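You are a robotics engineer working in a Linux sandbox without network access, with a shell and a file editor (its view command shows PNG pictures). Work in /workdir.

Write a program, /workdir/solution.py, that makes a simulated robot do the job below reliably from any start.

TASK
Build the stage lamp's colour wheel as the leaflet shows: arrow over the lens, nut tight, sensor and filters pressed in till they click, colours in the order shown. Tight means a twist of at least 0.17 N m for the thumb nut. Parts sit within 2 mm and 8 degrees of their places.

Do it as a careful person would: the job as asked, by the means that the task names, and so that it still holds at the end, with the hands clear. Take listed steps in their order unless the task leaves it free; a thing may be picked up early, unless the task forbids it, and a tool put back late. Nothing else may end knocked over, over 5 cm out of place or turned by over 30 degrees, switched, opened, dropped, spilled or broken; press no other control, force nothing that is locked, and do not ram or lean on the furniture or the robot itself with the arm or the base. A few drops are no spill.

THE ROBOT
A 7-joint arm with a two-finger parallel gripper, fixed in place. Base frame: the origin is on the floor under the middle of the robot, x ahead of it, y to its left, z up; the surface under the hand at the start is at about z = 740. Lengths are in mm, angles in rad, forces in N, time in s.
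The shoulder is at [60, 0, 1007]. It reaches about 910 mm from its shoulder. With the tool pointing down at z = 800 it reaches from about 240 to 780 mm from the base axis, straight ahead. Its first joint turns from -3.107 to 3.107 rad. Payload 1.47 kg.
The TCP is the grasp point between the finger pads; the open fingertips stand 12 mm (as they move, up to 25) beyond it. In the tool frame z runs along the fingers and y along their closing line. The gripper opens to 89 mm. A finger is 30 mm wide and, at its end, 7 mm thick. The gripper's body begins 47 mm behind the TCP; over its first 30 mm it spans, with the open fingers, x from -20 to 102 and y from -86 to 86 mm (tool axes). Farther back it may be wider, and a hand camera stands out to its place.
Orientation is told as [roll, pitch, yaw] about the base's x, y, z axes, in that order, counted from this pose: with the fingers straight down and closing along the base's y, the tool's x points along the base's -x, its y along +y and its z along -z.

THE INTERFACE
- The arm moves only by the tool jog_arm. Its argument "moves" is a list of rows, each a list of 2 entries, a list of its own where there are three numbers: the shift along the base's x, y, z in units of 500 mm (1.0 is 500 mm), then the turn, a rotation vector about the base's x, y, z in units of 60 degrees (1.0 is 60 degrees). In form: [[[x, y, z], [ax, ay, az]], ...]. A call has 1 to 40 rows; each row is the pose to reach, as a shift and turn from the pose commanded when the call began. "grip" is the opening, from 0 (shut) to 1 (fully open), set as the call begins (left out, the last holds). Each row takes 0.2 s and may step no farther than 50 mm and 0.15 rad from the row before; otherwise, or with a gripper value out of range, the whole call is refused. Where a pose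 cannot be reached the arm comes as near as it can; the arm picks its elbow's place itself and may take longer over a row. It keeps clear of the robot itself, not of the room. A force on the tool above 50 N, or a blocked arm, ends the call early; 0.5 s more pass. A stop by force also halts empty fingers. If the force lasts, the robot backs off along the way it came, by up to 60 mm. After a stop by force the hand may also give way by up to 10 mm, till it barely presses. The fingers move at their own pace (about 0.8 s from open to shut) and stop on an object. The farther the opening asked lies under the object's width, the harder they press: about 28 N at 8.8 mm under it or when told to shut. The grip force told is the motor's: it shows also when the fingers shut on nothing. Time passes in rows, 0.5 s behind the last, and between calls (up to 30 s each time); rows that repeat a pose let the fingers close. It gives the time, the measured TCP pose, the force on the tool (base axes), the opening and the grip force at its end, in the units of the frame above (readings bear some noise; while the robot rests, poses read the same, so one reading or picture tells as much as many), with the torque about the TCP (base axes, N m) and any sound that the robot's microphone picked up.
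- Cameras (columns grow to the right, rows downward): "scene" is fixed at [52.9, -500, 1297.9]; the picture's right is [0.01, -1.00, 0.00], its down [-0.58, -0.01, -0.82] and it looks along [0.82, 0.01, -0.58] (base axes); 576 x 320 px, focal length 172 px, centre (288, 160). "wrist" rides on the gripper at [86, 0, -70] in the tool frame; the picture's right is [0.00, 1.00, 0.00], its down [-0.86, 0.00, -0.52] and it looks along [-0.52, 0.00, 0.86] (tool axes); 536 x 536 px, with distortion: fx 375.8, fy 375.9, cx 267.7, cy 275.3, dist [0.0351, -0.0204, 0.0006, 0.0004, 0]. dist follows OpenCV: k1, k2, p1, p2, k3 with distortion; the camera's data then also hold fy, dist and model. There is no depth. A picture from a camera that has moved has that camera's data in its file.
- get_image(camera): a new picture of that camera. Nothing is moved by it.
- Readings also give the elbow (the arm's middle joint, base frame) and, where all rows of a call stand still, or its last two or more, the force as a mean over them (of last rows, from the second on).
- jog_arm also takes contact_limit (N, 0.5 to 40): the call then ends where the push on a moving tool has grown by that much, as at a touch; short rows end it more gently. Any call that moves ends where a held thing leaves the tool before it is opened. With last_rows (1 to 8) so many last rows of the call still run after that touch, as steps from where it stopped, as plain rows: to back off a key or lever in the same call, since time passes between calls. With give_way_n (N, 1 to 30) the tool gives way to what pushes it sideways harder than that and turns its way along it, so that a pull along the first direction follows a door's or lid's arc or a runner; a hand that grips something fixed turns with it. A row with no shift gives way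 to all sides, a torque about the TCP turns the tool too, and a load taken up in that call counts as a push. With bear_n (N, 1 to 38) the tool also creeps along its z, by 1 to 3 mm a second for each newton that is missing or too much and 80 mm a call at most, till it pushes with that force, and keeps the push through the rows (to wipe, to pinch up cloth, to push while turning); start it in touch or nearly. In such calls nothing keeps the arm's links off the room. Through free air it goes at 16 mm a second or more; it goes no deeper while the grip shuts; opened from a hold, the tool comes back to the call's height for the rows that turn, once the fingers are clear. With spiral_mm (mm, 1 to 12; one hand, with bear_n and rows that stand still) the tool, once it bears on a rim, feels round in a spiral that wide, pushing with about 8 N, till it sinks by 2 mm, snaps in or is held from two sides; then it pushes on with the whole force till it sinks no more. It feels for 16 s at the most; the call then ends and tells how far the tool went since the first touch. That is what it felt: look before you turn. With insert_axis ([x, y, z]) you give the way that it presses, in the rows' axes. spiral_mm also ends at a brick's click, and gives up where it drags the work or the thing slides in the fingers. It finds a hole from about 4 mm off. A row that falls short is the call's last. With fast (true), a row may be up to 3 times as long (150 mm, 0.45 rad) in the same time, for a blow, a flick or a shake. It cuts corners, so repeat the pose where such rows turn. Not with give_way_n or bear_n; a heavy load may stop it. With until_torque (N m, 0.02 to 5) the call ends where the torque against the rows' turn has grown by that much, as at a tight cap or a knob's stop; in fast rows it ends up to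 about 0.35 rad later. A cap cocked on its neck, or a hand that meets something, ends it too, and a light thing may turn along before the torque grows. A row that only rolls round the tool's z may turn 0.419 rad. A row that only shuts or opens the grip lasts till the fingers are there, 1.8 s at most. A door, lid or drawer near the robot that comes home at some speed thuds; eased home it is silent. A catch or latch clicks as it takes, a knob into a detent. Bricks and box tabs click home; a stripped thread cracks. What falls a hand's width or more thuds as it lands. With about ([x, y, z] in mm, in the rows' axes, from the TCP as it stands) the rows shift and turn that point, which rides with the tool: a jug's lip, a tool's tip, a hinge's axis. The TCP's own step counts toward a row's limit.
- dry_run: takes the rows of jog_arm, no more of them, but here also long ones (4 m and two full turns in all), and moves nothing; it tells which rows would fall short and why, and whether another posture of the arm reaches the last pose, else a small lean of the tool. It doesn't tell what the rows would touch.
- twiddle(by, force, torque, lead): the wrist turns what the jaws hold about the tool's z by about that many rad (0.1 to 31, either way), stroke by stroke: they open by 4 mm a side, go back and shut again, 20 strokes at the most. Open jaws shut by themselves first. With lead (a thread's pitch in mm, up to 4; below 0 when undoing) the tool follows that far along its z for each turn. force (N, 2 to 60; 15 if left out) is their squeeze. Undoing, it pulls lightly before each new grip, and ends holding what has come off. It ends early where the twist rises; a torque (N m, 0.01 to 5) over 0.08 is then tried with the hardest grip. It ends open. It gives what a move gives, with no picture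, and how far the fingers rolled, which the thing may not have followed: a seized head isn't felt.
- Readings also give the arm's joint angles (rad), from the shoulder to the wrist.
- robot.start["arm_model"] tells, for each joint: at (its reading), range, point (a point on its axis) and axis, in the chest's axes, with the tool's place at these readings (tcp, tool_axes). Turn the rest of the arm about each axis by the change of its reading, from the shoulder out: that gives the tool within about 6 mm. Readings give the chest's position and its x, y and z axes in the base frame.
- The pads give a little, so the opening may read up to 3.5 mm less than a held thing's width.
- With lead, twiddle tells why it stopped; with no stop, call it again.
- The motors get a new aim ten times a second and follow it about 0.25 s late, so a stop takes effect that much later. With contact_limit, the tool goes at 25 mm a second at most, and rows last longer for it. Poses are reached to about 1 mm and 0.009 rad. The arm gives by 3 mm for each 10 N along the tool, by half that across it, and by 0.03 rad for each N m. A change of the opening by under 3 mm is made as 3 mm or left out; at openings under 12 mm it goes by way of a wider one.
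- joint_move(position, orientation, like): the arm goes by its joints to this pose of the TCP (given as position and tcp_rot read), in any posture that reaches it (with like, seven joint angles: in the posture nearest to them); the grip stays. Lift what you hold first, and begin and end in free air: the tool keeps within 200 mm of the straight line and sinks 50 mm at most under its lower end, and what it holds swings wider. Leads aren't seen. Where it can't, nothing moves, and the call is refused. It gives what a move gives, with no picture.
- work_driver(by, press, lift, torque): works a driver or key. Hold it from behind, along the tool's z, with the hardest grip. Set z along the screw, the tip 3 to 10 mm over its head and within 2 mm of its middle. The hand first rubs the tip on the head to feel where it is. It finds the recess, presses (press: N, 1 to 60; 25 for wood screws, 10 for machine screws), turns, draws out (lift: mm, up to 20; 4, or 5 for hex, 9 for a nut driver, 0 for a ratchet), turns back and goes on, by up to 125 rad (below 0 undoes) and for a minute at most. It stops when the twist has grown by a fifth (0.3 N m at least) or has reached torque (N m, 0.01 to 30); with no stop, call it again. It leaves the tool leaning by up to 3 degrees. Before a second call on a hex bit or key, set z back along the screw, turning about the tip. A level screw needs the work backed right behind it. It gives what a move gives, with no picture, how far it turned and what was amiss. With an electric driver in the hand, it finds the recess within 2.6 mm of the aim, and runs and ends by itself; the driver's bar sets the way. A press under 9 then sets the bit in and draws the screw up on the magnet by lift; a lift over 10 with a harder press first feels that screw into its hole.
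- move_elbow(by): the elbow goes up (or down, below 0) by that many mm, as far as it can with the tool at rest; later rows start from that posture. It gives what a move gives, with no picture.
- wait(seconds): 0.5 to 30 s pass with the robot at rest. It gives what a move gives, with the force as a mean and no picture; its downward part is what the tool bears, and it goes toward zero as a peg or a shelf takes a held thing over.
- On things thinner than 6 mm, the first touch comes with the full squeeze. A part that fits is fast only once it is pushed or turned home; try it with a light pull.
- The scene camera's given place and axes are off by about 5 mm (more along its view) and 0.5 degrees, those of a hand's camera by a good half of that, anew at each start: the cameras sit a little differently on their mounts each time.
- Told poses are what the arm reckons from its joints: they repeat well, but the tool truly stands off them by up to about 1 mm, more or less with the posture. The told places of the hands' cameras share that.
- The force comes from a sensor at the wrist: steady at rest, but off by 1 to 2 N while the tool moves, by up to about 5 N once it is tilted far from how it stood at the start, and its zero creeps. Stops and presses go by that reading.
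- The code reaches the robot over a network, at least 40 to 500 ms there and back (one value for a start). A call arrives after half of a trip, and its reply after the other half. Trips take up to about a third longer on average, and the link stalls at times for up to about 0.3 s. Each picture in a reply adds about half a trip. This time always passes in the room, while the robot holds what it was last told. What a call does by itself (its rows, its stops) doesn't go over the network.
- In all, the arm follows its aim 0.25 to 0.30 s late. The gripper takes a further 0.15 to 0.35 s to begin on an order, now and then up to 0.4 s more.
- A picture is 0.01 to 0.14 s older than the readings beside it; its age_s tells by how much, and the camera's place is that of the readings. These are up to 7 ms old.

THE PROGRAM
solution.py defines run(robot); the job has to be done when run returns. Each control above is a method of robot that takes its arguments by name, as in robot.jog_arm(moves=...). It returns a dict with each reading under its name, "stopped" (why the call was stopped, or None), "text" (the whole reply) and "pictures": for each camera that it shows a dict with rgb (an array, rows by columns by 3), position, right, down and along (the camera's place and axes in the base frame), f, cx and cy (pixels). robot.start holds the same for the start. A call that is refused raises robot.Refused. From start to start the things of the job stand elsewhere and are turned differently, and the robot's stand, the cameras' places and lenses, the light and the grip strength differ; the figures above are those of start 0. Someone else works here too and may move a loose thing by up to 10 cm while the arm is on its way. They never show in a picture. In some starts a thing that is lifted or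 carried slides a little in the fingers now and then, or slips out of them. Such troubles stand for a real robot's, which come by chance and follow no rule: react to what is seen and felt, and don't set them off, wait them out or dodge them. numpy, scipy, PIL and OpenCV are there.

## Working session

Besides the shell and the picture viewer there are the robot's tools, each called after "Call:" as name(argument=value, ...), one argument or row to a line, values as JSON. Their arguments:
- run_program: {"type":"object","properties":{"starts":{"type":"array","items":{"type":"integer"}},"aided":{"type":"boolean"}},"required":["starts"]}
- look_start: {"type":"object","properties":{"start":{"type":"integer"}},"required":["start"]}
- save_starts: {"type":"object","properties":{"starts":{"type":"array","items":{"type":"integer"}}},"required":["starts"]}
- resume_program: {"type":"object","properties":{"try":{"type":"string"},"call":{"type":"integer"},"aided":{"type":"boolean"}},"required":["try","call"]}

Start 0 reads:
clock: 0.0
position: [429.3, -188.5, 1056.5]
tcp_rot: [0.002, 0.0, 0.0]
contact_force: [0.0, 0.0, 0.0]
moment: [0.0, 0.0, 0.0]
finger_gap: 88.8
grasp_force: 0.1
joint angles: [-0.794, -0.229, 0.286, 2.014, 0.066, 1.349, 2.613]
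elbow: [57.9, 23.0, 1303.9]
chest position: [0.1, 0.1, 1007.0]
chest axes: [[1.0, 0.0, 0.0], [0.0, 1.0, 0.0], [0.0, 0.0, 1.0]]
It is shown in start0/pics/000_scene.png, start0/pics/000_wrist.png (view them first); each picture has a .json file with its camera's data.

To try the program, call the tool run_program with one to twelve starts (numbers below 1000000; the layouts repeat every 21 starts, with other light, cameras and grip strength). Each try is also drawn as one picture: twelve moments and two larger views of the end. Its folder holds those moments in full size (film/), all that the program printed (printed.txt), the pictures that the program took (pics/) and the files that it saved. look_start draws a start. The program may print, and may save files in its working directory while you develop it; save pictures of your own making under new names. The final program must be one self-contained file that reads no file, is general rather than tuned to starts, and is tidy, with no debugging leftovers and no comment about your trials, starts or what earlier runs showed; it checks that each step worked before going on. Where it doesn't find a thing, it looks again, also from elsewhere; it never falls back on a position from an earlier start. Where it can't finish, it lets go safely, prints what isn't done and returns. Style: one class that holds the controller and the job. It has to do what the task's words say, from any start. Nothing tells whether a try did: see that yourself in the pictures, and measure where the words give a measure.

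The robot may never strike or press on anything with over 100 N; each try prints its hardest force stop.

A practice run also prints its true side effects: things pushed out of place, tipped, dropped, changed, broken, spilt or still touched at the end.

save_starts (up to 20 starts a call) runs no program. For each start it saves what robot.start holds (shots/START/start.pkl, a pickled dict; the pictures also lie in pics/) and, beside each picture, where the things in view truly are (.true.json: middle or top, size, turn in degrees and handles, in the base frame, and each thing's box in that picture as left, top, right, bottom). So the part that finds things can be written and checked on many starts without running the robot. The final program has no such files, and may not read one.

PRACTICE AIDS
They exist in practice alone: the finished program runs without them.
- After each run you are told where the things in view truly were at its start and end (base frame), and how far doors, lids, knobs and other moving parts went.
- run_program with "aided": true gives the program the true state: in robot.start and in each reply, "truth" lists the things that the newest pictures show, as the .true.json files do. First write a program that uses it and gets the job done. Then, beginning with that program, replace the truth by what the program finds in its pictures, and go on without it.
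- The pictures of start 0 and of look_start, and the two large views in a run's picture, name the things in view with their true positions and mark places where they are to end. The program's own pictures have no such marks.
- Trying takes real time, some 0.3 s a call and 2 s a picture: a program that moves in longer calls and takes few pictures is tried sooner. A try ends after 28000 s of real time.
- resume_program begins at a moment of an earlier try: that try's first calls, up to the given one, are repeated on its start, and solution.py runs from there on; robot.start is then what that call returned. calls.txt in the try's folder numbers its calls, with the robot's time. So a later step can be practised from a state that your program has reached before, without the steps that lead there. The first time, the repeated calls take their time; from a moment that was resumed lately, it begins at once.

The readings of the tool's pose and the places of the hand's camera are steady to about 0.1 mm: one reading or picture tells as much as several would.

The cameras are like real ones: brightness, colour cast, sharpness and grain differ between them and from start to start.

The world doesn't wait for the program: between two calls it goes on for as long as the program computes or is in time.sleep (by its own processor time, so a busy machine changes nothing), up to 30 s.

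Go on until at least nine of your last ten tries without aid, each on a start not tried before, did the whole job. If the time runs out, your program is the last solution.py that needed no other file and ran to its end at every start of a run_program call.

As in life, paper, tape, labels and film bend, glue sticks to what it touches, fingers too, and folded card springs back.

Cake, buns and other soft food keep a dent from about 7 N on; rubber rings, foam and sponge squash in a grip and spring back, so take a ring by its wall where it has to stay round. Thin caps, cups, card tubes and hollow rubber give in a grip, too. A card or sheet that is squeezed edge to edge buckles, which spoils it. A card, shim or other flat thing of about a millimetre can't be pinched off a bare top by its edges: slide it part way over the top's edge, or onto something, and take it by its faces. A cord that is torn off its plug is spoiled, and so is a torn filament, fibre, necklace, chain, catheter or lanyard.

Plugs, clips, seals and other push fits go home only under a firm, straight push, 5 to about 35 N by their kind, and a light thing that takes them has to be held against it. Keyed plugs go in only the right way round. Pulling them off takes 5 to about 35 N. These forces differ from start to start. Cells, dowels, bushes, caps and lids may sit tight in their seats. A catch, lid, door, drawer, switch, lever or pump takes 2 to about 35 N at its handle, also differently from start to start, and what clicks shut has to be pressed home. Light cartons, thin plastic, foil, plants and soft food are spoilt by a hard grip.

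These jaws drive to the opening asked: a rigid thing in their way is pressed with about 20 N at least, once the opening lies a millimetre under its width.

```bash
cd /workdir; ls -laR . | head -50; cat start0/pics/*.json
```

```text
.:
total 16
drwxr-xr-x  4 agent agent 4096 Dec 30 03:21 .
drwxr-xr-x 22 root  root  4096 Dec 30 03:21 ..
drwxr-xr-x  2 agent agent 4096 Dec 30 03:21 pics
drwxr-xr-x  3 agent agent 4096 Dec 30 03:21 start0

./pics:
total 8
drwxr-xr-x 2 agent agent 4096 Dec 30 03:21 .
drwxr-xr-x 4 agent agent 4096 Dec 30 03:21 ..

./start0:
total 12
drwxr-xr-x 3 agent agent 4096 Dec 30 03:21 .
drwxr-xr-x 4 agent agent 4096 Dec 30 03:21 ..
drwxr-xr-x 2 agent agent 4096 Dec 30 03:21 pics

./start0/pics:
total 712
drwxr-xr-x 2 agent agent   4096 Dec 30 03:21 .
drwxr-xr-x 3 agent agent   4096 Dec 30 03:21 ..
-rw-r--r-- 1 agent agent    196 Jan  1  1970 000_scene.json
-rw-r--r-- 1 agent agent 356487 Jan  1  1970 000_scene.png
-rw-r--r-- 1 agent agent    273 Jan  1  1970 000_wrist.json
-rw-r--r-- 1 agent agent 350061 Jan  1  1970 000_wrist.png
{"position": [52.9, -500.0, 1297.9], "right": [0.0142, -0.9999, 0.0], "down": [-0.5783, -0.0082, -0.8158], "along": [0.8157, 0.0116, -0.5784], "f": 171.6, "cx": 288.0, "cy": 160.0, "age_s": 0.036}{"position": [342.8, -188.0, 1125.8], "right": [0.0003, 1.0, -0.0003], "down": [0.8561, -0.0001, 0.5167], "along": [0.5167, -0.0004, -0.8561], "f": 375.8, "cx": 267.7, "cy": 275.3, "fy": 375.9, "dist": [0.0351, -0.0204, 0.0006, 0.0004, 0], "model": "radial", "age_s": 0.04}
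```

View /workdir/start0/pics/000_scene.png

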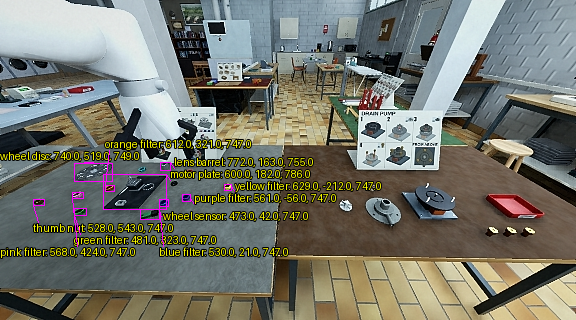

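View /workdir/start0/pics/000_wrist.png

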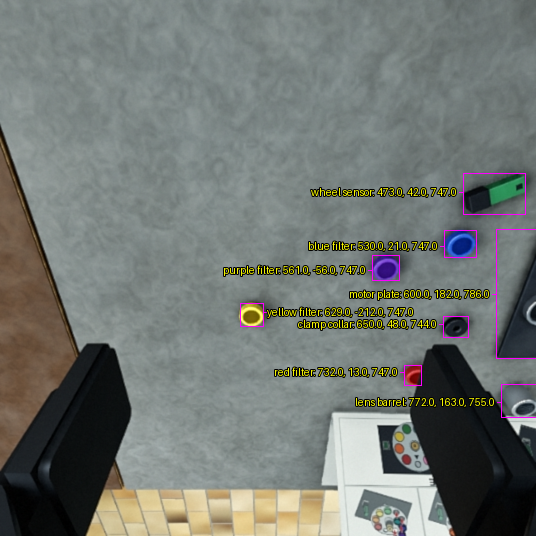

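Call:
save_starts(
  starts=[0,1,2,3,4,5,6,7,8,9,10,11,12,13,14,15,16,17,18,19],
)

```text
shots/0: start.pkl, pics/000_scene.true.json, pics/000_wrist.true.json
shots/1: start.pkl, pics/000_scene.true.json, pics/000_wrist.true.json
shots/2: start.pkl, pics/000_scene.true.json, pics/000_wrist.true.json
shots/3: start.pkl, pics/000_scene.true.json, pics/000_wrist.true.json
shots/4: start.pkl, pics/000_scene.true.json, pics/000_wrist.true.json
shots/5: start.pkl, pics/000_scene.true.json, pics/000_wrist.true.json
shots/6: start.pkl, pics/000_scene.true.json, pics/000_wrist.true.json
shots/7: start.pkl, pics/000_scene.true.json, pics/000_wrist.true.json
shots/8: start.pkl, pics/000_scene.true.json, pics/000_wrist.true.json
shots/9: start.pkl, pics/000_scene.true.json, pics/000_wrist.true.json
shots/10: start.pkl, pics/000_scene.true.json, pics/000_wrist.true.json
shots/11: start.pkl, pics/000_scene.true.json, pics/000_wrist.true.json
shots/12: start.pkl, pics/000_scene.true.json, pics/000_wrist.true.json
shots/13: start.pkl, pics/000_scene.true.json, pics/000_wrist.true.json
shots/14: start.pkl, pics/000_scene.true.json, pics/000_wrist.true.json
shots/15: start.pkl, pics/000_scene.true.json, pics/000_wrist.true.json
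shots/16: start.pkl, pics/000_scene.true.json, pics/000_wrist.true.json
shots/17: start.pkl, pics/000_scene.true.json, pics/000_wrist.true.json
shots/18: start.pkl, pics/000_scene.true.json, pics/000_wrist.true.json
shots/19: start.pkl, pics/000_scene.true.json, pics/000_wrist.true.json
```

Call:
look_start(
  start=1,
)

```text
clock: 0.0
position: [389.1, -250.3, 1072.2]
tcp_rot: [0.002, 0.002, 0.002]
contact_force: [0.0, 0.0, 0.0]
moment: [0.0, 0.0, 0.0]
finger_gap: 88.8
grasp_force: 0.0
joint angles: [-0.672, -0.22, 0.019, 1.972, 0.005, 1.393, 2.485]
elbow: [51.1, 9.1, 1303.9]
chest position: [-0.2, 0.1, 1007.0]
chest axes: [[1.0, 0.0, 0.0], [0.0, 1.0, 0.0], [0.0, 0.0, 1.0]]
pictures: runs/002_start1/pics/000_scene.png, runs/002_start1/pics/000_wrist.png
```

```bash
cd /workdir; ls -R shots/0 runs; cat shots/0/pics/000_scene.true.json; echo; cat shots/0/pics/000_wrist.true.json; python3 -c "
import pickle
d=pickle.load(open('shots/0/start.pkl','rb'))
for k,v in d.items():
    if k!='pictures': print(k,v)
for k,v in d['pictures'].items(): print(k,{a:(b if a!='rgb' else b.shape) for a,b in v.items()})
"; nproc; free -g; python3 -V; pip list 2>/dev/null
```

```text
runs:
002_start1

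runs/002_start1:
pics

runs/002_start1/pics:
000_scene.json
000_scene.png
000_wrist.json
000_wrist.png

shots/0:
pics
start.pkl

shots/0/pics:
000_scene.json
000_scene.png
000_scene.true.json
000_wrist.json
000_wrist.png
000_wrist.true.json
{"time_s": 0.0, "things": [{"name": "motor plate", "centre": [600.0, 182.0, 786.0], "size": [197.0, 140.0, 92.0], "yaw": -179.0, "tilt": 0, "foot_top_z": [740.0, 832.0], "box": [103, 174, 166, 209]}, {"name": "lens barrel", "centre": [772.0, 163.0, 755.0], "size": [34.0, 34.0, 30.0], "yaw": 72.0, "tilt": 0, "foot_top_z": [740.0, 770.0], "box": [160, 162, 170, 170]}, {"name": "wheel disc", "centre": [740.0, 519.0, 749.0], "size": [142.0, 142.0, 18.0], "yaw": -4.0, "tilt": 0, "foot_top_z": [740.0, 758.0], "box": [74, 163, 112, 181]}, {"name": "clamp collar", "centre": [650.0, 48.0, 744.0], "size": [28.0, 28.0, 9.0], "yaw": 165.0, "tilt": 0, "foot_top_z": [740.0, 749.0]}, {"name": "wheel sensor", "centre": [473.0, 42.0, 747.0], "size": [14.0, 20.0, 54.0], "yaw": 113.0, "tilt": 92, "foot_top_z": [739.0, 755.0], "box": [140, 209, 159, 219]}, {"name": "thumb nut", "centre": [528.0, 543.0, 747.0], "size": [24.0, 24.0, 15.0], "yaw": -38.0, "tilt": 0, "foot_top_z": [740.0, 755.0], "box": [33, 199, 44, 205]}, {"name": "red filter", "centre": [732.0, 13.0, 747.0], "size": [29.0, 29.0, 14.0], "yaw": 169.0, "tilt": 0, "foot_top_z": [740.0, 754.0]}, {"name": "orange filter", "centre": [612.0, 321.0, 747.0], "size": [29.0, 29.0, 14.0], "yaw": -62.0, "tilt": 0, "foot_top_z": [740.0, 754.0], "box": [105, 185, 114, 191]}, {"name": "yellow filter", "centre": [629.0, -212.0, 747.0], "size": [29.0, 29.0, 14.0], "yaw": -154.0, "tilt": 0, "foot_top_z": [740.0, 754.0], "box": [224, 184, 231, 190]}, {"name": "green filter", "centre": [481.0, 323.0, 747.0], "size":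 [29.0, 29.0, 14.0], "yaw": -147.0, "tilt": 0, "foot_top_z": [740.0, 754.0], "box": [74, 208, 86, 215]}, {"name": "blue filter", "centre": [530.0, 21.0, 747.0], "size": [29.0, 29.0, 14.0], "yaw": 33.0, "tilt": 0, "foot_top_z": [740.0, 754.0], "box": [159, 199, 168, 206]}, {"name": "purple filter", "centre": [561.0, -56.0, 747.0], "size": [29.0, 29.0, 14.0], "yaw": -173.0, "tilt": 0, "foot_top_z": [740.0, 754.0], "box": [182, 194, 190, 201]}, {"name": "pink filter", "centre": [568.0, 424.0, 747.0], "size": [29.0, 29.0, 14.0], "yaw": 7.0, "tilt": 0, "foot_top_z": [740.0, 754.0], "box": [72, 192, 83, 198]}]}
{"time_s": 0.0, "things": [{"name": "motor plate", "centre": [600.0, 182.0, 786.0], "size": [197.0, 140.0, 92.0], "yaw": -179.0, "tilt": 0, "foot_top_z": [740.0, 832.0], "box": [496, 229, 546, 358]}, {"name": "lens barrel", "centre": [772.0, 163.0, 755.0], "size": [34.0, 34.0, 30.0], "yaw": 72.0, "tilt": 0, "foot_top_z": [740.0, 770.0], "box": [501, 384, 538, 417]}, {"name": "wheel disc", "centre": [740.0, 519.0, 749.0], "size": [142.0, 142.0, 18.0], "yaw": -4.0, "tilt": 0, "foot_top_z": [740.0, 758.0]}, {"name": "clamp collar", "centre": [650.0, 48.0, 744.0], "size": [28.0, 28.0, 9.0], "yaw": 165.0, "tilt": 0, "foot_top_z": [740.0, 749.0], "box": [443, 316, 468, 337]}, {"name": "wheel sensor", "centre": [473.0, 42.0, 747.0], "size": [14.0, 20.0, 54.0], "yaw": 113.0, "tilt": 92, "foot_top_z": [739.0, 755.0], "box": [463, 173, 525, 214]}, {"name": "thumb nut", "centre": [528.0, 543.0, 747.0], "size": [24.0, 24.0, 15.0], "yaw": -38.0, "tilt": 0, "foot_top_z": [740.0, 755.0]}, {"name": "red filter", "centre": [732.0, 13.0, 747.0], "size": [29.0, 29.0, 14.0], "yaw": 169.0, "tilt": 0, "foot_top_z": [740.0, 754.0], "box": [404, 365, 421, 385]}, {"name": "orange filter", "centre":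 [612.0, 321.0, 747.0], "size": [29.0, 29.0, 14.0], "yaw": -62.0, "tilt": 0, "foot_top_z": [740.0, 754.0]}, {"name": "yellow filter", "centre": [629.0, -212.0, 747.0], "size": [29.0, 29.0, 14.0], "yaw": -154.0, "tilt": 0, "foot_top_z": [740.0, 754.0], "box": [240, 303, 263, 326]}, {"name": "green filter", "centre": [481.0, 323.0, 747.0], "size": [29.0, 29.0, 14.0], "yaw": -147.0, "tilt": 0, "foot_top_z": [740.0, 754.0]}, {"name": "blue filter", "centre": [530.0, 21.0, 747.0], "size": [29.0, 29.0, 14.0], "yaw": 33.0, "tilt": 0, "foot_top_z": [740.0, 754.0], "box": [444, 230, 476, 257]}, {"name": "purple filter", "centre": [561.0, -56.0, 747.0], "size": [29.0, 29.0, 14.0], "yaw": -173.0, "tilt": 0, "foot_top_z": [740.0, 754.0], "box": [372, 255, 399, 280]}, {"name": "pink filter", "centre": [568.0, 424.0, 747.0], "size": [29.0, 29.0, 14.0], "yaw": 7.0, "tilt": 0, "foot_top_z": [740.0, 754.0]}]}stopped None
text clock: 0.0
position: [429.3, -188.5, 1056.5]
tcp_rot: [0.002, 0.0, 0.0]
contact_force: [0.0, 0.0, 0.0]
moment: [0.0, 0.0, 0.0]
finger_gap: 88.8
grasp_force: 0.1
joint angles: [-0.794, -0.229, 0.286, 2.014, 0.066, 1.349, 2.613]
elbow: [57.9, 23.0, 1303.9]
chest position: [0.1, 0.1, 1007.0]
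chest axes: [[1.0, 0.0, 0.0], [0.0, 1.0, 0.0], [0.0, 0.0, 1.0]]
clock 0.0
position [429.3, -188.5, 1056.5]
tcp_rot [0.002, 0.0, 0.0]
contact_force [0.0, 0.0, 0.0]
moment [0.0, 0.0, 0.0]
finger_gap 88.8
grasp_force 0.1
joint angles [-0.794, -0.229, 0.286, 2.014, 0.066, 1.349, 2.613]
elbow [57.9, 23.0, 1303.9]
chest position [0.1, 0.1, 1007.0]
chest axes [[1.0, 0.0, 0.0], [0.0, 1.0, 0.0], [0.0, 0.0, 1.0]]
arm_model {'at': [-0.795, -0.22881, 0.28693, 2.01428, 0.0665, 1.34827, 2.61206], 'range': [[-3.05433, 3.05433], [-2.02458, 2.05949], [-3.05433, 3.05433], [-0.05236, 3.15905], [-3.05433, 3.05433], [-1.65806, 3.10669], [-3.05433, 3.05433]], 'point': [[60.0, 0.0, 0.0], [60.0, 0.0, 0.0], [13.5, 47.4, 285.4], [58.4, 22.8, 296.8], [364.0, -150.2, 296.3], [364.0, -150.2, 296.3], [429.5, -188.5, 199.3]], 'axis': [[0.0, 0.0, 1.0], [0.7138, 0.7003, 0.0], [-0.1588, 0.1619, 0.974], [0.4917, 0.8684, -0.0642], [0.8415, -0.4928, -0.2215], [0.5055, 0.8629, 0.0006], [-0.0004, 0.0009, -1.0]], 'slides': [False, False, False, False, False, False, False], 'tcp': [429.5, -188.4, 49.5], 'tool_axes': [[-1.0, 0.0003, 0.0004], [0.0003, 1.0, 0.0009], [-0.0004, 0.0009, -1.0]]}
scene {'position': array([  52.9, -500. , 1297.9]), 'right': array([ 0.0142, -0.9999,  0.    ]), 'down': array([-0.5783, -0.0082, -0.8158]), 'along': array([ 0.8157,  0.0116, -0.5784]), 'f': 171.6, 'cx': 288.0, 'cy': 160.0, 'age_s': 0.036, 'rgb': (320, 576, 3)}
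wrist {'position': array([ 342.8, -188. , 1125.8]), 'right': array([ 3.e-04,  1.e+00, -3.e-04]), 'down': array([ 8.561e-01, -1.000e-04,  5.167e-01]), 'along': array([ 5.167e-01, -4.000e-04, -8.561e-01]), 'f': 375.8, 'cx': 267.7, 'cy': 275.3, 'fy': 375.9, 'dist': array([ 0.0351, -0.0204,  0.0006,  0.0004,  0.    ]), 'model': 'radial', 'age_s': 0.04, 'rgb': (536, 536, 3)}
2
               total        used        free      shared  buff/cache   available
Mem:               3           0           3           0           0           3
Swap:              0           0           0
Python 3.13.15
```

View /workdir/runs/002_start1/pics/000_scene.png

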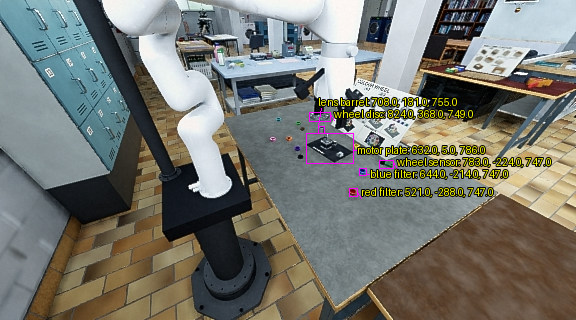

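View /workdir/runs/002_start1/pics/000_wrist.png

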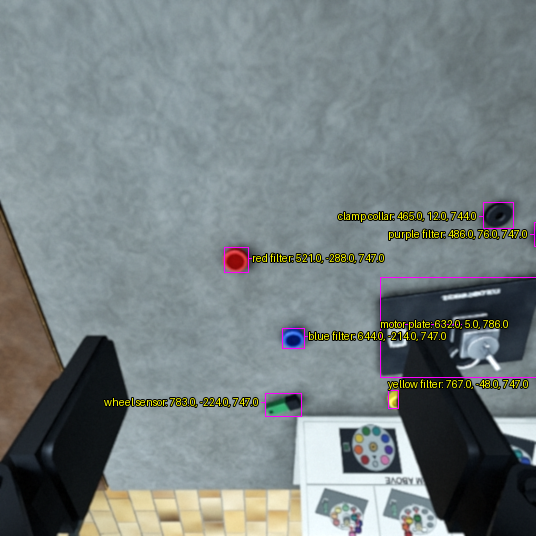

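```bash
cd /workdir; python3 -c "
import pickle,json,numpy as np
for s in range(20):
    d=pickle.load(open(f'shots/{s}/start.pkl','rb'))
    t=json.load(open(f'shots/{s}/pics/000_scene.true.json'))['things']
    sc=d['pictures']['scene'];w=d['pictures']['wrist']
    print(s,d['position'],d['chest position'],d['arm_model']['point'][0],'scene',sc['position'],sc['along'],sc['f'],sc['rgb'].shape,'wrist',w['f'],w['cx'],w['cy'],w['rgb'].shape,w['dist'])
    print('    ',' | '.join('%s %d,%d,%d y%d'%(x['name'].replace(' filter',''),*x['centre'],x['yaw'])+(' t%d'%x['tilt'] if x['tilt'] else '') for x in t))
    print('    ',set((x['name'].split()[-1],tuple(x['size'])) for x in t))
"; python3 -c "import cv2,scipy,numpy,PIL;print(cv2.__version__,scipy.__version__,numpy.__version__,PIL.__version__)"; python3 -c "import matplotlib"
```

```text
0 [429.3, -188.5, 1056.5] [0.1, 0.1, 1007.0] [60.0, 0.0, 0.0] scene [  52.9 -500.  1297.9] [ 0.8157  0.0116 -0.5784] 171.6 (320, 576, 3) wrist 375.8 267.7 275.3 (536, 536, 3) [ 0.0351 -0.0204  0.0006  0.0004  0.    ]
     motor plate 600,182,786 y-179 | lens barrel 772,163,755 y72 | wheel disc 740,519,749 y-4 | clamp collar 650,48,744 y165 | wheel sensor 473,42,747 y113 t92 | thumb nut 528,543,747 y-38 | red 732,13,747 y169 | orange 612,321,747 y-62 | yellow 629,-212,747 y-154 | green 481,323,747 y-147 | blue 530,21,747 y33 | purple 561,-56,747 y-173 | pink 568,424,747 y7
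     {('nut', (24.0, 24.0, 15.0)), ('plate', (197.0, 140.0, 92.0)), ('disc', (142.0, 142.0, 18.0)), ('barrel', (34.0, 34.0, 30.0)), ('sensor', (14.0, 20.0, 54.0)), ('filter', (29.0, 29.0, 14.0)), ('collar', (28.0, 28.0, 9.0))}
1 [389.1, -250.3, 1072.2] [-0.2, 0.1, 1007.0] [60.0, 0.0, 0.0] scene [  51.3 -647.5 1297.9] [ 0.3769  0.714  -0.5901] 194.5 (320, 576, 3) wrist 375.8 267.7 275.3 (536, 536, 3) [ 0.0351 -0.0204  0.0006  0.0004  0.    ]
     motor plate 632,5,786 y-80 | lens barrel 708,181,755 y93 | wheel disc 824,368,749 y114 | clamp collar 465,12,744 y-25 | wheel sensor 783,-224,747 y-64 t92 | red 521,-288,747 y-128 | yellow 767,-48,747 y-117 | blue 644,-214,747 y38 | purple 486,76,747 y-177
     {('plate', (197.0, 140.0, 92.0)), ('disc', (142.0, 142.0, 18.0)), ('barrel', (34.0, 34.0, 30.0)), ('sensor', (14.0, 20.0, 54.0)), ('filter', (29.0, 29.0, 14.0)), ('collar', (28.0, 28.0, 9.0))}
2 [343.0, -316.7, 1074.1] [-0.0, -0.1, 1007.0] [60.0, 0.0, 0.0] scene [ 220.2  647.3 1297.8] [ 0.0461 -0.784  -0.619 ] 203.7 (320, 576, 3) wrist 375.8 267.7 275.3 (536, 536, 3) [ 0.0351 -0.0204  0.0006  0.0004  0.    ]
     motor plate 583,84,786 y-96 | lens barrel 407,80,755 y65 | wheel disc 680,340,749 y-90 | clamp collar 564,-275,744 y-106 | wheel sensor 679,-94,747 y92 t92 | thumb nut 521,460,747 y98 | red 690,-219,747 y84 | orange 520,379,747 y-58 | yellow 526,-148,747 y-27 | green 507,322,747 y-10 | teal 467,495,747 y-96 | blue 700,-17,747 y162 | purple 722,186,747 y-158 | pink 510,238,747 y-6
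     {('nut', (24.0, 24.0, 15.0)), ('plate', (197.0, 140.0, 92.0)), ('disc', (142.0, 142.0, 18.0)), ('barrel', (34.0, 34.0, 30.0)), ('sensor', (14.0, 20.0, 54.0)), ('filter', (29.0, 29.0, 14.0)), ('collar', (28.0, 28.0, 9.0))}
3 [405.4, -347.7, 1031.7] [-0.1, 0.0, 1006.7] [60.0, 0.0, 0.0] scene [ 221.1  498.1 1297.2] [ 0.317  -0.5482 -0.7739] 172.3 (320, 576, 3) wrist 375.8 267.7 275.3 (536, 536, 3) [ 0.0351 -0.0204  0.0006  0.0004  0.    ]
     motor plate 399,64,786 y-53 | lens barrel 555,104,755 y-10 | wheel disc 590,525,749 y-84 | clamp collar 531,-242,744 y68 | wheel sensor 637,-110,747 y37 t92 | thumb nut 552,339,747 y79 | red 709,92,747 y109 | orange 629,141,747 y-108 | yellow 379,-108,747 y-65 | green 543,275,747 y169 | teal 575,185,747 y68 | blue 626,-31,747 y150 | purple 692,-1,747 y-147 | pink 757,241,747 y-83
     {('nut', (24.0, 24.0, 15.0)), ('plate', (197.0, 140.0, 92.0)), ('disc', (142.0, 142.0, 18.0)), ('barrel', (34.0, 34.0, 30.0)), ('sensor', (14.0, 20.0, 54.0)), ('filter', (29.0, 29.0, 14.0)), ('collar', (28.0, 28.0, 9.0))}
4 [450.6, -107.2, 1048.2] [0.1, 0.1, 1006.9] [60.0, 0.0, 0.0] scene [ 220.7  497.8 1297.3] [ 0.1898 -0.614  -0.7661] 184.0 (320, 576, 3) wrist 375.8 267.7 275.3 (536, 536, 3) [ 0.0351 -0.0204  0.0006  0.0004  0.    ]
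     motor plate 463,188,786 y64 | lens barrel 565,5,755 y-9 | wheel disc 727,466,749 y-45 | clamp collar 623,131,744 y63 | wheel sensor 559,-94,747 y4 t92 | thumb nut 481,392,747 y-103 | red 777,-193,747 y-16 | orange 658,186,747 y-143 | yellow 392,-44,747 y-48 | green 434,421,747 y88 | teal 738,212,747 y11 | blue 760,-137,747 y91 | purple 712,-30,747 y-151 | pink 418,505,747 y-40
     {('nut', (24.0, 24.0, 15.0)), ('plate', (197.0, 140.0, 92.0)), ('disc', (142.0, 142.0, 18.0)), ('barrel', (34.0, 34.0, 30.0)), ('sensor', (14.0, 20.0, 54.0)), ('filter', (29.0, 29.0, 14.0)), ('collar', (28.0, 28.0, 9.0))}
5 [371.4, 122.7, 1002.6] [0.1, -0.1, 1007.0] [60.0, 0.0, 0.0] scene [ 222.6 -647.8 1299. ] [ 0.7294  0.6283 -0.2706] 237.2 (320, 576, 3) wrist 375.8 267.7 275.3 (536, 536, 3) [ 0.0351 -0.0204  0.0006  0.0004  0.    ]
     motor plate 418,182,786 y-95 | lens barrel 663,79,755 y105 | wheel disc 631,581,749 y-97 | clamp collar 778,-26,744 y-22 | wheel sensor 611,257,747 y-148 t92 | red 563,-9,747 y117 | orange 404,623,747 y161 | yellow 594,131,747 y172 | green 452,516,747 y-162 | teal 537,406,747 y-130 | blue 574,66,747 y-174 | purple 685,228,747 y177 | pink 627,354,747 y-66
     {('plate', (197.0, 140.0, 92.0)), ('disc', (142.0, 142.0, 18.0)), ('barrel', (34.0, 34.0, 30.0)), ('sensor', (14.0, 20.0, 54.0)), ('filter', (29.0, 29.0, 14.0)), ('collar', (28.0, 28.0, 9.0))}
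6 [450.1, 107.1, 1028.8] [0.0, 0.2, 1007.0] [60.0, 0.0, 0.0] scene [  51.4  497.7 1297.6] [ 0.4053 -0.631  -0.6615] 212.1 (320, 576, 3) wrist 375.8 267.7 275.3 (536, 536, 3) [ 0.0351 -0.0204  0.0006  0.0004  0.    ]
     motor plate 583,173,786 y84 | lens barrel 564,-62,755 y-73 | wheel disc 585,394,749 y-172 | clamp collar 632,-7,744 y85 | wheel sensor 373,33,747 y162 t92 | thumb nut 398,284,747 y120 | red 717,-95,747 y73 | orange 417,177,747 y144 | yellow 701,206,747 y166 | green 439,388,747 y-53 | teal 597,590,747 y97 | blue 339,122,747 y72 | purple 732,56,747 y-99 | pink 381,453,747 y165
     {('nut', (24.0, 24.0, 15.0)), ('plate', (197.0, 140.0, 92.0)), ('disc', (142.0, 142.0, 18.0)), ('barrel', (34.0, 34.0, 30.0)), ('sensor', (14.0, 20.0, 54.0)), ('filter', (29.0, 29.0, 14.0)), ('collar', (28.0, 28.0, 9.0))}
7 [400.0, 312.2, 1000.2] [-0.1, -0.0, 1007.1] [60.0, 0.0, 0.0] scene [ 398.1 -647.9 1297.8] [-0.5283  0.5717 -0.6278] 197.2 (320, 576, 3) wrist 375.8 267.7 275.3 (536, 536, 3) [ 0.0351 -0.0204  0.0006  0.0004  0.    ]
     motor plate 545,187,786 y-90 | lens barrel 427,5,755 y-74 | wheel disc 765,478,749 y168 | clamp collar 580,12,744 y151 | wheel sensor 682,-85,747 y-41 t92 | thumb nut 697,183,747 y-8 | red 429,234,747 y62 | orange 603,417,747 y-178 | yellow 456,322,747 y49 | green 540,510,747 y128 | teal 283,388,747 y-112 | blue 426,129,747 y151 | purple 509,-6,747 y103 | pink 671,259,747 y158
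     {('nut', (24.0, 24.0, 15.0)), ('plate', (197.0, 140.0, 92.0)), ('disc', (142.0, 142.0, 18.0)), ('barrel', (34.0, 34.0, 30.0)), ('sensor', (14.0, 20.0, 54.0)), ('filter', (29.0, 29.0, 14.0)), ('collar', (28.0, 28.0, 9.0))}
8 [465.6, 143.3, 1064.4] [-0.1, -0.1, 1007.0] [60.0, 0.0, 0.0] scene [ 221.   498.1 1297.2] [ 0.2814 -0.5508 -0.7858] 193.2 (320, 576, 3) wrist 375.8 267.7 275.3 (536, 536, 3) [ 0.0351 -0.0204  0.0006  0.0004  0.    ]
     motor plate 516,280,786 y-167 | lens barrel 556,-48,755 y-117 | wheel disc 727,420,749 y-92 | clamp collar 687,73,744 y104 | wheel sensor 419,47,747 y90 t92 | thumb nut 453,130,747 y114 | red 632,145,747 y144 | orange 396,511,747 y57 | yellow 568,38,747 y-144 | green 624,539,747 y33 | teal 712,222,747 y-149 | blue 706,153,747 y88 | pink 604,425,747 y40
     {('nut', (24.0, 24.0, 15.0)), ('plate', (197.0, 140.0, 92.0)), ('disc', (142.0, 142.0, 18.0)), ('barrel', (34.0, 34.0, 30.0)), ('sensor', (14.0, 20.0, 54.0)), ('filter', (29.0, 29.0, 14.0)), ('collar', (28.0, 28.0, 9.0))}
9 [447.2, -140.2, 1094.1] [0.0, -0.0, 1006.9] [60.0, 0.0, 0.0] scene [ 220.1  497.9 1457.1] [ 0.0312 -0.5851 -0.8104] 221.5 (320, 576, 3) wrist 375.8 267.7 275.3 (536, 536, 3) [ 0.0351 -0.0204  0.0006  0.0004  0.    ]
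     motor plate 413,7,786 y87 | lens barrel 744,-260,755 y-148 | wheel disc 693,418,749 y81 | clamp collar 601,-18,744 y-5 | wheel sensor 570,-177,747 y95 t92 | thumb nut 597,42,747 y89 | red 564,-71,747 y16 | orange 607,173,747 y-26 | yellow 644,79,747 y-167 | green 490,321,747 y105 | teal 712,186,747 y29 | blue 532,73,747 y-68 | purple 707,101,747 y68 | pink 565,384,747 y-74
     {('nut', (24.0, 24.0, 15.0)), ('plate', (197.0, 140.0, 92.0)), ('disc', (142.0, 142.0, 18.0)), ('barrel', (34.0, 34.0, 30.0)), ('sensor', (14.0, 20.0, 54.0)), ('filter', (29.0, 29.0, 14.0)), ('collar', (28.0, 28.0, 9.0))}
10 [458.1, 64.6, 997.3] [0.1, -0.1, 1007.2] [60.0, 0.0, 0.0] scene [ 405.   646.8 1294.5] [ 0.617  -0.3992 -0.6782] 171.6 (320, 576, 3) wrist 375.8 267.7 275.3 (536, 536, 3) [ 0.0351 -0.0204  0.0006  0.0004  0.    ]
     motor plate 537,198,786 y162 | lens barrel 563,20,755 y-103 | wheel disc 473,498,749 y89 | clamp collar 650,28,744 y4 | wheel sensor 587,-96,747 y-32 t92 | thumb nut 593,504,747 y108 | orange 408,380,747 y-80 | yellow 515,-183,747 y65 | green 657,-44,747 y20 | teal 543,363,747 y-73 | blue 411,21,747 y53 | pink 714,202,747 y14
     {('nut', (24.0, 24.0, 15.0)), ('plate', (197.0, 140.0, 92.0)), ('disc', (142.0, 142.0, 18.0)), ('barrel', (34.0, 34.0, 30.0)), ('sensor', (14.0, 20.0, 54.0)), ('filter', (29.0, 29.0, 14.0)), ('collar', (28.0, 28.0, 9.0))}
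11 [381.3, -257.8, 1068.7] [-0.0, -0.1, 1006.9] [60.0, 0.0, 0.0] scene [ 221.2  647.4 1298. ] [ 0.3462 -0.7387 -0.5783] 260.2 (320, 576, 3) wrist 375.8 267.7 275.3 (536, 536, 3) [ 0.0351 -0.0204  0.0006  0.0004  0.    ]
     motor plate 553,82,786 y7 | lens barrel 788,6,755 y-8 | wheel disc 652,404,749 y53 | clamp collar 730,-206,744 y59 | wheel sensor 692,-131,747 y124 t92 | thumb nut 760,182,747 y-155 | red 434,-153,747 y-83 | orange 719,232,747 y-79 | yellow 823,189,747 y109 | green 722,-29,747 y-3 | teal 572,261,747 y42 | blue 794,-123,747 y128 | purple 581,-82,747 y12 | pink 787,291,747 y-132
     {('nut', (24.0, 24.0, 15.0)), ('plate', (197.0, 140.0, 92.0)), ('disc', (142.0, 142.0, 18.0)), ('barrel', (34.0, 34.0, 30.0)), ('sensor', (14.0, 20.0, 54.0)), ('filter', (29.0, 29.0, 14.0)), ('collar', (28.0, 28.0, 9.0))}
12 [376.1, -270.6, 1064.6] [-0.1, -0.1, 1007.0] [60.0, 0.0, 0.0] scene [  50.9  497.5 1297.7] [ 0.2481 -0.71   -0.659 ] 186.8 (320, 576, 3) wrist 375.8 267.7 275.3 (536, 536, 3) [ 0.0351 -0.0204  0.0006  0.0004  0.    ]
     motor plate 496,146,786 y-165 | lens barrel 705,243,755 y10 | wheel disc 729,442,749 y-82 | clamp collar 717,-98,744 y160 | wheel sensor 527,-9,747 y-165 t92 | thumb nut 649,204,747 y-173 | red 606,-155,747 y44 | orange 570,405,747 y-137 | yellow 448,-157,747 y-113 | green 658,53,747 y143 | teal 525,349,747 y-11 | blue 655,-25,747 y-178 | purple 459,-37,747 y-78 | pink 377,485,747 y-63
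     {('nut', (24.0, 24.0, 15.0)), ('plate', (197.0, 140.0, 92.0)), ('disc', (142.0, 142.0, 18.0)), ('barrel', (34.0, 34.0, 30.0)), ('sensor', (14.0, 20.0, 54.0)), ('filter', (29.0, 29.0, 14.0)), ('collar', (28.0, 28.0, 9.0))}
13 [379.6, 97.1, 1061.8] [-0.1, 0.1, 1007.1] [60.0, 0.0, 0.0] scene [ 222.4 -647.9 1298.5] [ 0.6834  0.5961 -0.4215] 196.5 (320, 576, 3) wrist 375.8 267.7 275.3 (536, 536, 3) [ 0.0351 -0.0204  0.0006  0.0004  0.    ]
     motor plate 480,192,786 y-1 | lens barrel 348,9,755 y-80 | wheel disc 743,506,749 y-98 | clamp collar 688,7,744 y88 | wheel sensor 628,-17,747 y151 t92 | thumb nut 320,306,747 y43 | red 625,-73,747 y173 | yellow 701,-242,747 y-66 | green 629,345,747 y-86 | blue 668,80,747 y16 | purple 623,-195,747 y127 | pink 458,44,747 y-79
     {('nut', (24.0, 24.0, 15.0)), ('plate', (197.0, 140.0, 92.0)), ('disc', (142.0, 142.0, 18.0)), ('barrel', (34.0, 34.0, 30.0)), ('sensor', (14.0, 20.0, 54.0)), ('filter', (29.0, 29.0, 14.0)), ('collar', (28.0, 28.0, 9.0))}
14 [410.2, 215.2, 1072.2] [0.1, -0.0, 1006.8] [60.0, 0.0, 0.0] scene [ 221.9 -648.4 1457.5] [ 0.5364  0.4573 -0.7094] 253.6 (320, 576, 3) wrist 375.8 267.7 275.3 (536, 536, 3) [ 0.0351 -0.0204  0.0006  0.0004  0.    ]
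     motor plate 410,126,786 y-154 | lens barrel 646,84,755 y133 | wheel disc 724,460,749 y-91 | clamp collar 635,-210,744 y-9 | wheel sensor 723,-148,747 y93 t92 | thumb nut 408,373,747 y3 | red 592,-43,747 y79 | orange 615,323,747 y-170 | yellow 668,254,747 y-8 | green 505,378,747 y167 | teal 381,488,747 y15 | blue 503,-188,747 y106 | purple 566,160,747 y-97 | pink 574,232,747 y133
     {('nut', (24.0, 24.0, 15.0)), ('plate', (197.0, 140.0, 92.0)), ('disc', (142.0, 142.0, 18.0)), ('barrel', (34.0, 34.0, 30.0)), ('sensor', (14.0, 20.0, 54.0)), ('filter', (29.0, 29.0, 14.0)), ('collar', (28.0, 28.0, 9.0))}
15 [452.8, -97.5, 1015.1] [0.1, -0.1, 1006.9] [60.0, 0.0, 0.0] scene [  52.  -647.2 1299.3] [ 0.5539  0.81   -0.1926] 259.4 (320, 576, 3) wrist 375.8 267.7 275.3 (536, 536, 3) [ 0.0351 -0.0204  0.0006  0.0004  0.    ]
     motor plate 545,237,786 y-90 | lens barrel 484,20,755 y-130 | wheel disc 722,558,749 y-84 | clamp collar 590,63,744 y100 | wheel sensor 661,30,747 y-100 t92 | red 381,339,747 y73 | yellow 674,155,747 y97 | teal 386,221,747 y-82 | blue 588,-78,747 y97 | purple 373,269,747 y95
     {('plate', (197.0, 140.0, 92.0)), ('disc', (142.0, 142.0, 18.0)), ('barrel', (34.0, 34.0, 30.0)), ('sensor', (14.0, 20.0, 54.0)), ('filter', (29.0, 29.0, 14.0)), ('collar', (28.0, 28.0, 9.0))}
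16 [408.5, 343.8, 1053.0] [-0.0, 0.1, 1007.1] [60.0, 0.0, 0.0] scene [  52.1  647.9 1298.1] [ 0.5932 -0.6027 -0.5338] 264.4 (320, 576, 3) wrist 375.8 267.7 275.3 (536, 536, 3) [ 0.0351 -0.0204  0.0006  0.0004  0.    ]
     motor plate 596,203,786 y-94 | lens barrel 501,-19,755 y-173 | wheel disc 747,480,749 y75 | clamp collar 455,84,744 y-5 | wheel sensor 574,70,747 y-172 t92 | thumb nut 433,458,747 y108 | red 712,162,747 y93 | orange 722,248,747 y-15 | yellow 599,348,747 y79 | green 508,412,747 y172 | teal 592,400,747 y98 | blue 563,-28,747 y-73 | purple 664,60,747 y21 | pink 512,571,747 y-32
     {('nut', (24.0, 24.0, 15.0)), ('plate', (197.0, 140.0, 92.0)), ('disc', (142.0, 142.0, 18.0)), ('barrel', (34.0, 34.0, 30.0)), ('sensor', (14.0, 20.0, 54.0)), ('filter', (29.0, 29.0, 14.0)), ('collar', (28.0, 28.0, 9.0))}
17 [385.3, 124.9, 1082.7] [-0.0, -0.1, 1006.8] [60.0, 0.0, 0.0] scene [ 220.5  647.5 1297.6] [ 0.1502 -0.7289 -0.6679] 214.4 (320, 576, 3) wrist 375.8 267.7 275.3 (536, 536, 3) [ 0.0351 -0.0204  0.0006  0.0004  0.    ]
     motor plate 537,88,786 y23 | lens barrel 714,-203,755 y-140 | wheel disc 710,363,749 y-80 | clamp collar 401,-64,744 y-77 | wheel sensor 576,348,747 y131 t92 | thumb nut 508,468,747 y-179 | red 573,-94,747 y5 | orange 618,531,747 y-159 | yellow 697,241,747 y22 | green 741,186,747 y101 | teal 562,467,747 y47 | blue 703,-62,747 y-65 | purple 524,-134,747 y7 | pink 640,592,747 y-15
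     {('nut', (24.0, 24.0, 15.0)), ('plate', (197.0, 140.0, 92.0)), ('disc', (142.0, 142.0, 18.0)), ('barrel', (34.0, 34.0, 30.0)), ('sensor', (14.0, 20.0, 54.0)), ('filter', (29.0, 29.0, 14.0)), ('collar', (28.0, 28.0, 9.0))}
18 [342.3, 117.4, 1030.9] [0.1, 0.1, 1007.0] [60.0, 0.0, 0.0] scene [ 399.1 -648.  1457.2] [-0.2409  0.5679 -0.7871] 212.8 (320, 576, 3) wrist 375.8 267.7 275.3 (536, 536, 3) [ 0.0351 -0.0204  0.0006  0.0004  0.    ]
     motor plate 595,187,786 y-90 | lens barrel 512,-59,755 y-66 | wheel disc 584,503,749 y-22 | clamp collar 599,18,744 y91 | wheel sensor 395,97,747 y87 t92 | thumb nut 540,333,747 y-20 | red 478,-189,747 y-58 | orange 400,219,747 y-135 | yellow 733,332,747 y-114 | green 728,54,747 y-149 | teal 711,247,747 y104 | blue 719,193,747 y-170 | purple 667,-27,747 y103 | pink 538,23,747 y-21
     {('nut', (24.0, 24.0, 15.0)), ('plate', (197.0, 140.0, 92.0)), ('disc', (142.0, 142.0, 18.0)), ('barrel', (34.0, 34.0, 30.0)), ('sensor', (14.0, 20.0, 54.0)), ('filter', (29.0, 29.0, 14.0)), ('collar', (28.0, 28.0, 9.0))}
19 [417.6, -31.9, 1041.2] [0.0, 0.2, 1007.2] [60.0, 0.0, 0.0] scene [ 219.5  647.6 1297.4] [-0.1153 -0.6734 -0.7302] 208.3 (320, 576, 3) wrist 375.8 267.7 275.3 (536, 536, 3) [ 0.0351 -0.0204  0.0006  0.0004  0.    ]
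     motor plate 653,-5,786 y18 | lens barrel 757,-164,755 y-12 | wheel disc 651,435,749 y-12 | clamp collar 449,-82,744 y-63 | wheel sensor 589,-292,747 y-175 t92 | thumb nut 653,130,747 y86 | red 663,-202,747 y-123 | orange 562,251,747 y147 | yellow 532,-140,747 y14 | green 678,206,747 y-154 | teal 632,314,747 y-138 | blue 666,-378,747 y130 | purple 492,-222,747 y-44 | pink 488,254,747 y-180
     {('nut', (24.0, 24.0, 15.0)), ('plate', (197.0, 140.0, 92.0)), ('disc', (142.0, 142.0, 18.0)), ('barrel', (34.0, 34.0, 30.0)), ('sensor', (14.0, 20.0, 54.0)), ('filter', (29.0, 29.0, 14.0)), ('collar', (28.0, 28.0, 9.0))}
4.12.0 1.16.1 2.3.5 12.3.0Traceback (most recent call last):
  File "<string>", line 1, in <module>
    import matplotlib
ModuleNotFoundError: No module named 'matplotlib'
```

```bash
cd /workdir; mkdir -p tmp; python3 -c "
import cv2,numpy as np
ims=[cv2.imread(f'shots/{s}/pics/000_scene.png') for s in range(20)]
ims=[cv2.resize(i,(576,320)) for i in ims]
cv2.imwrite('tmp/a.png',np.vstack([np.hstack(ims[r*3:r*3+3]) for r in range(4)]))
ims=[cv2.resize(cv2.imread(f'shots/{s}/pics/000_wrist.png'),(400,400)) for s in range(20)]
cv2.imwrite('tmp/b.png',np.vstack([np.hstack(ims[r*5:r*5+5]) for r in range(4)]))
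"
```

```text
(no output)
```

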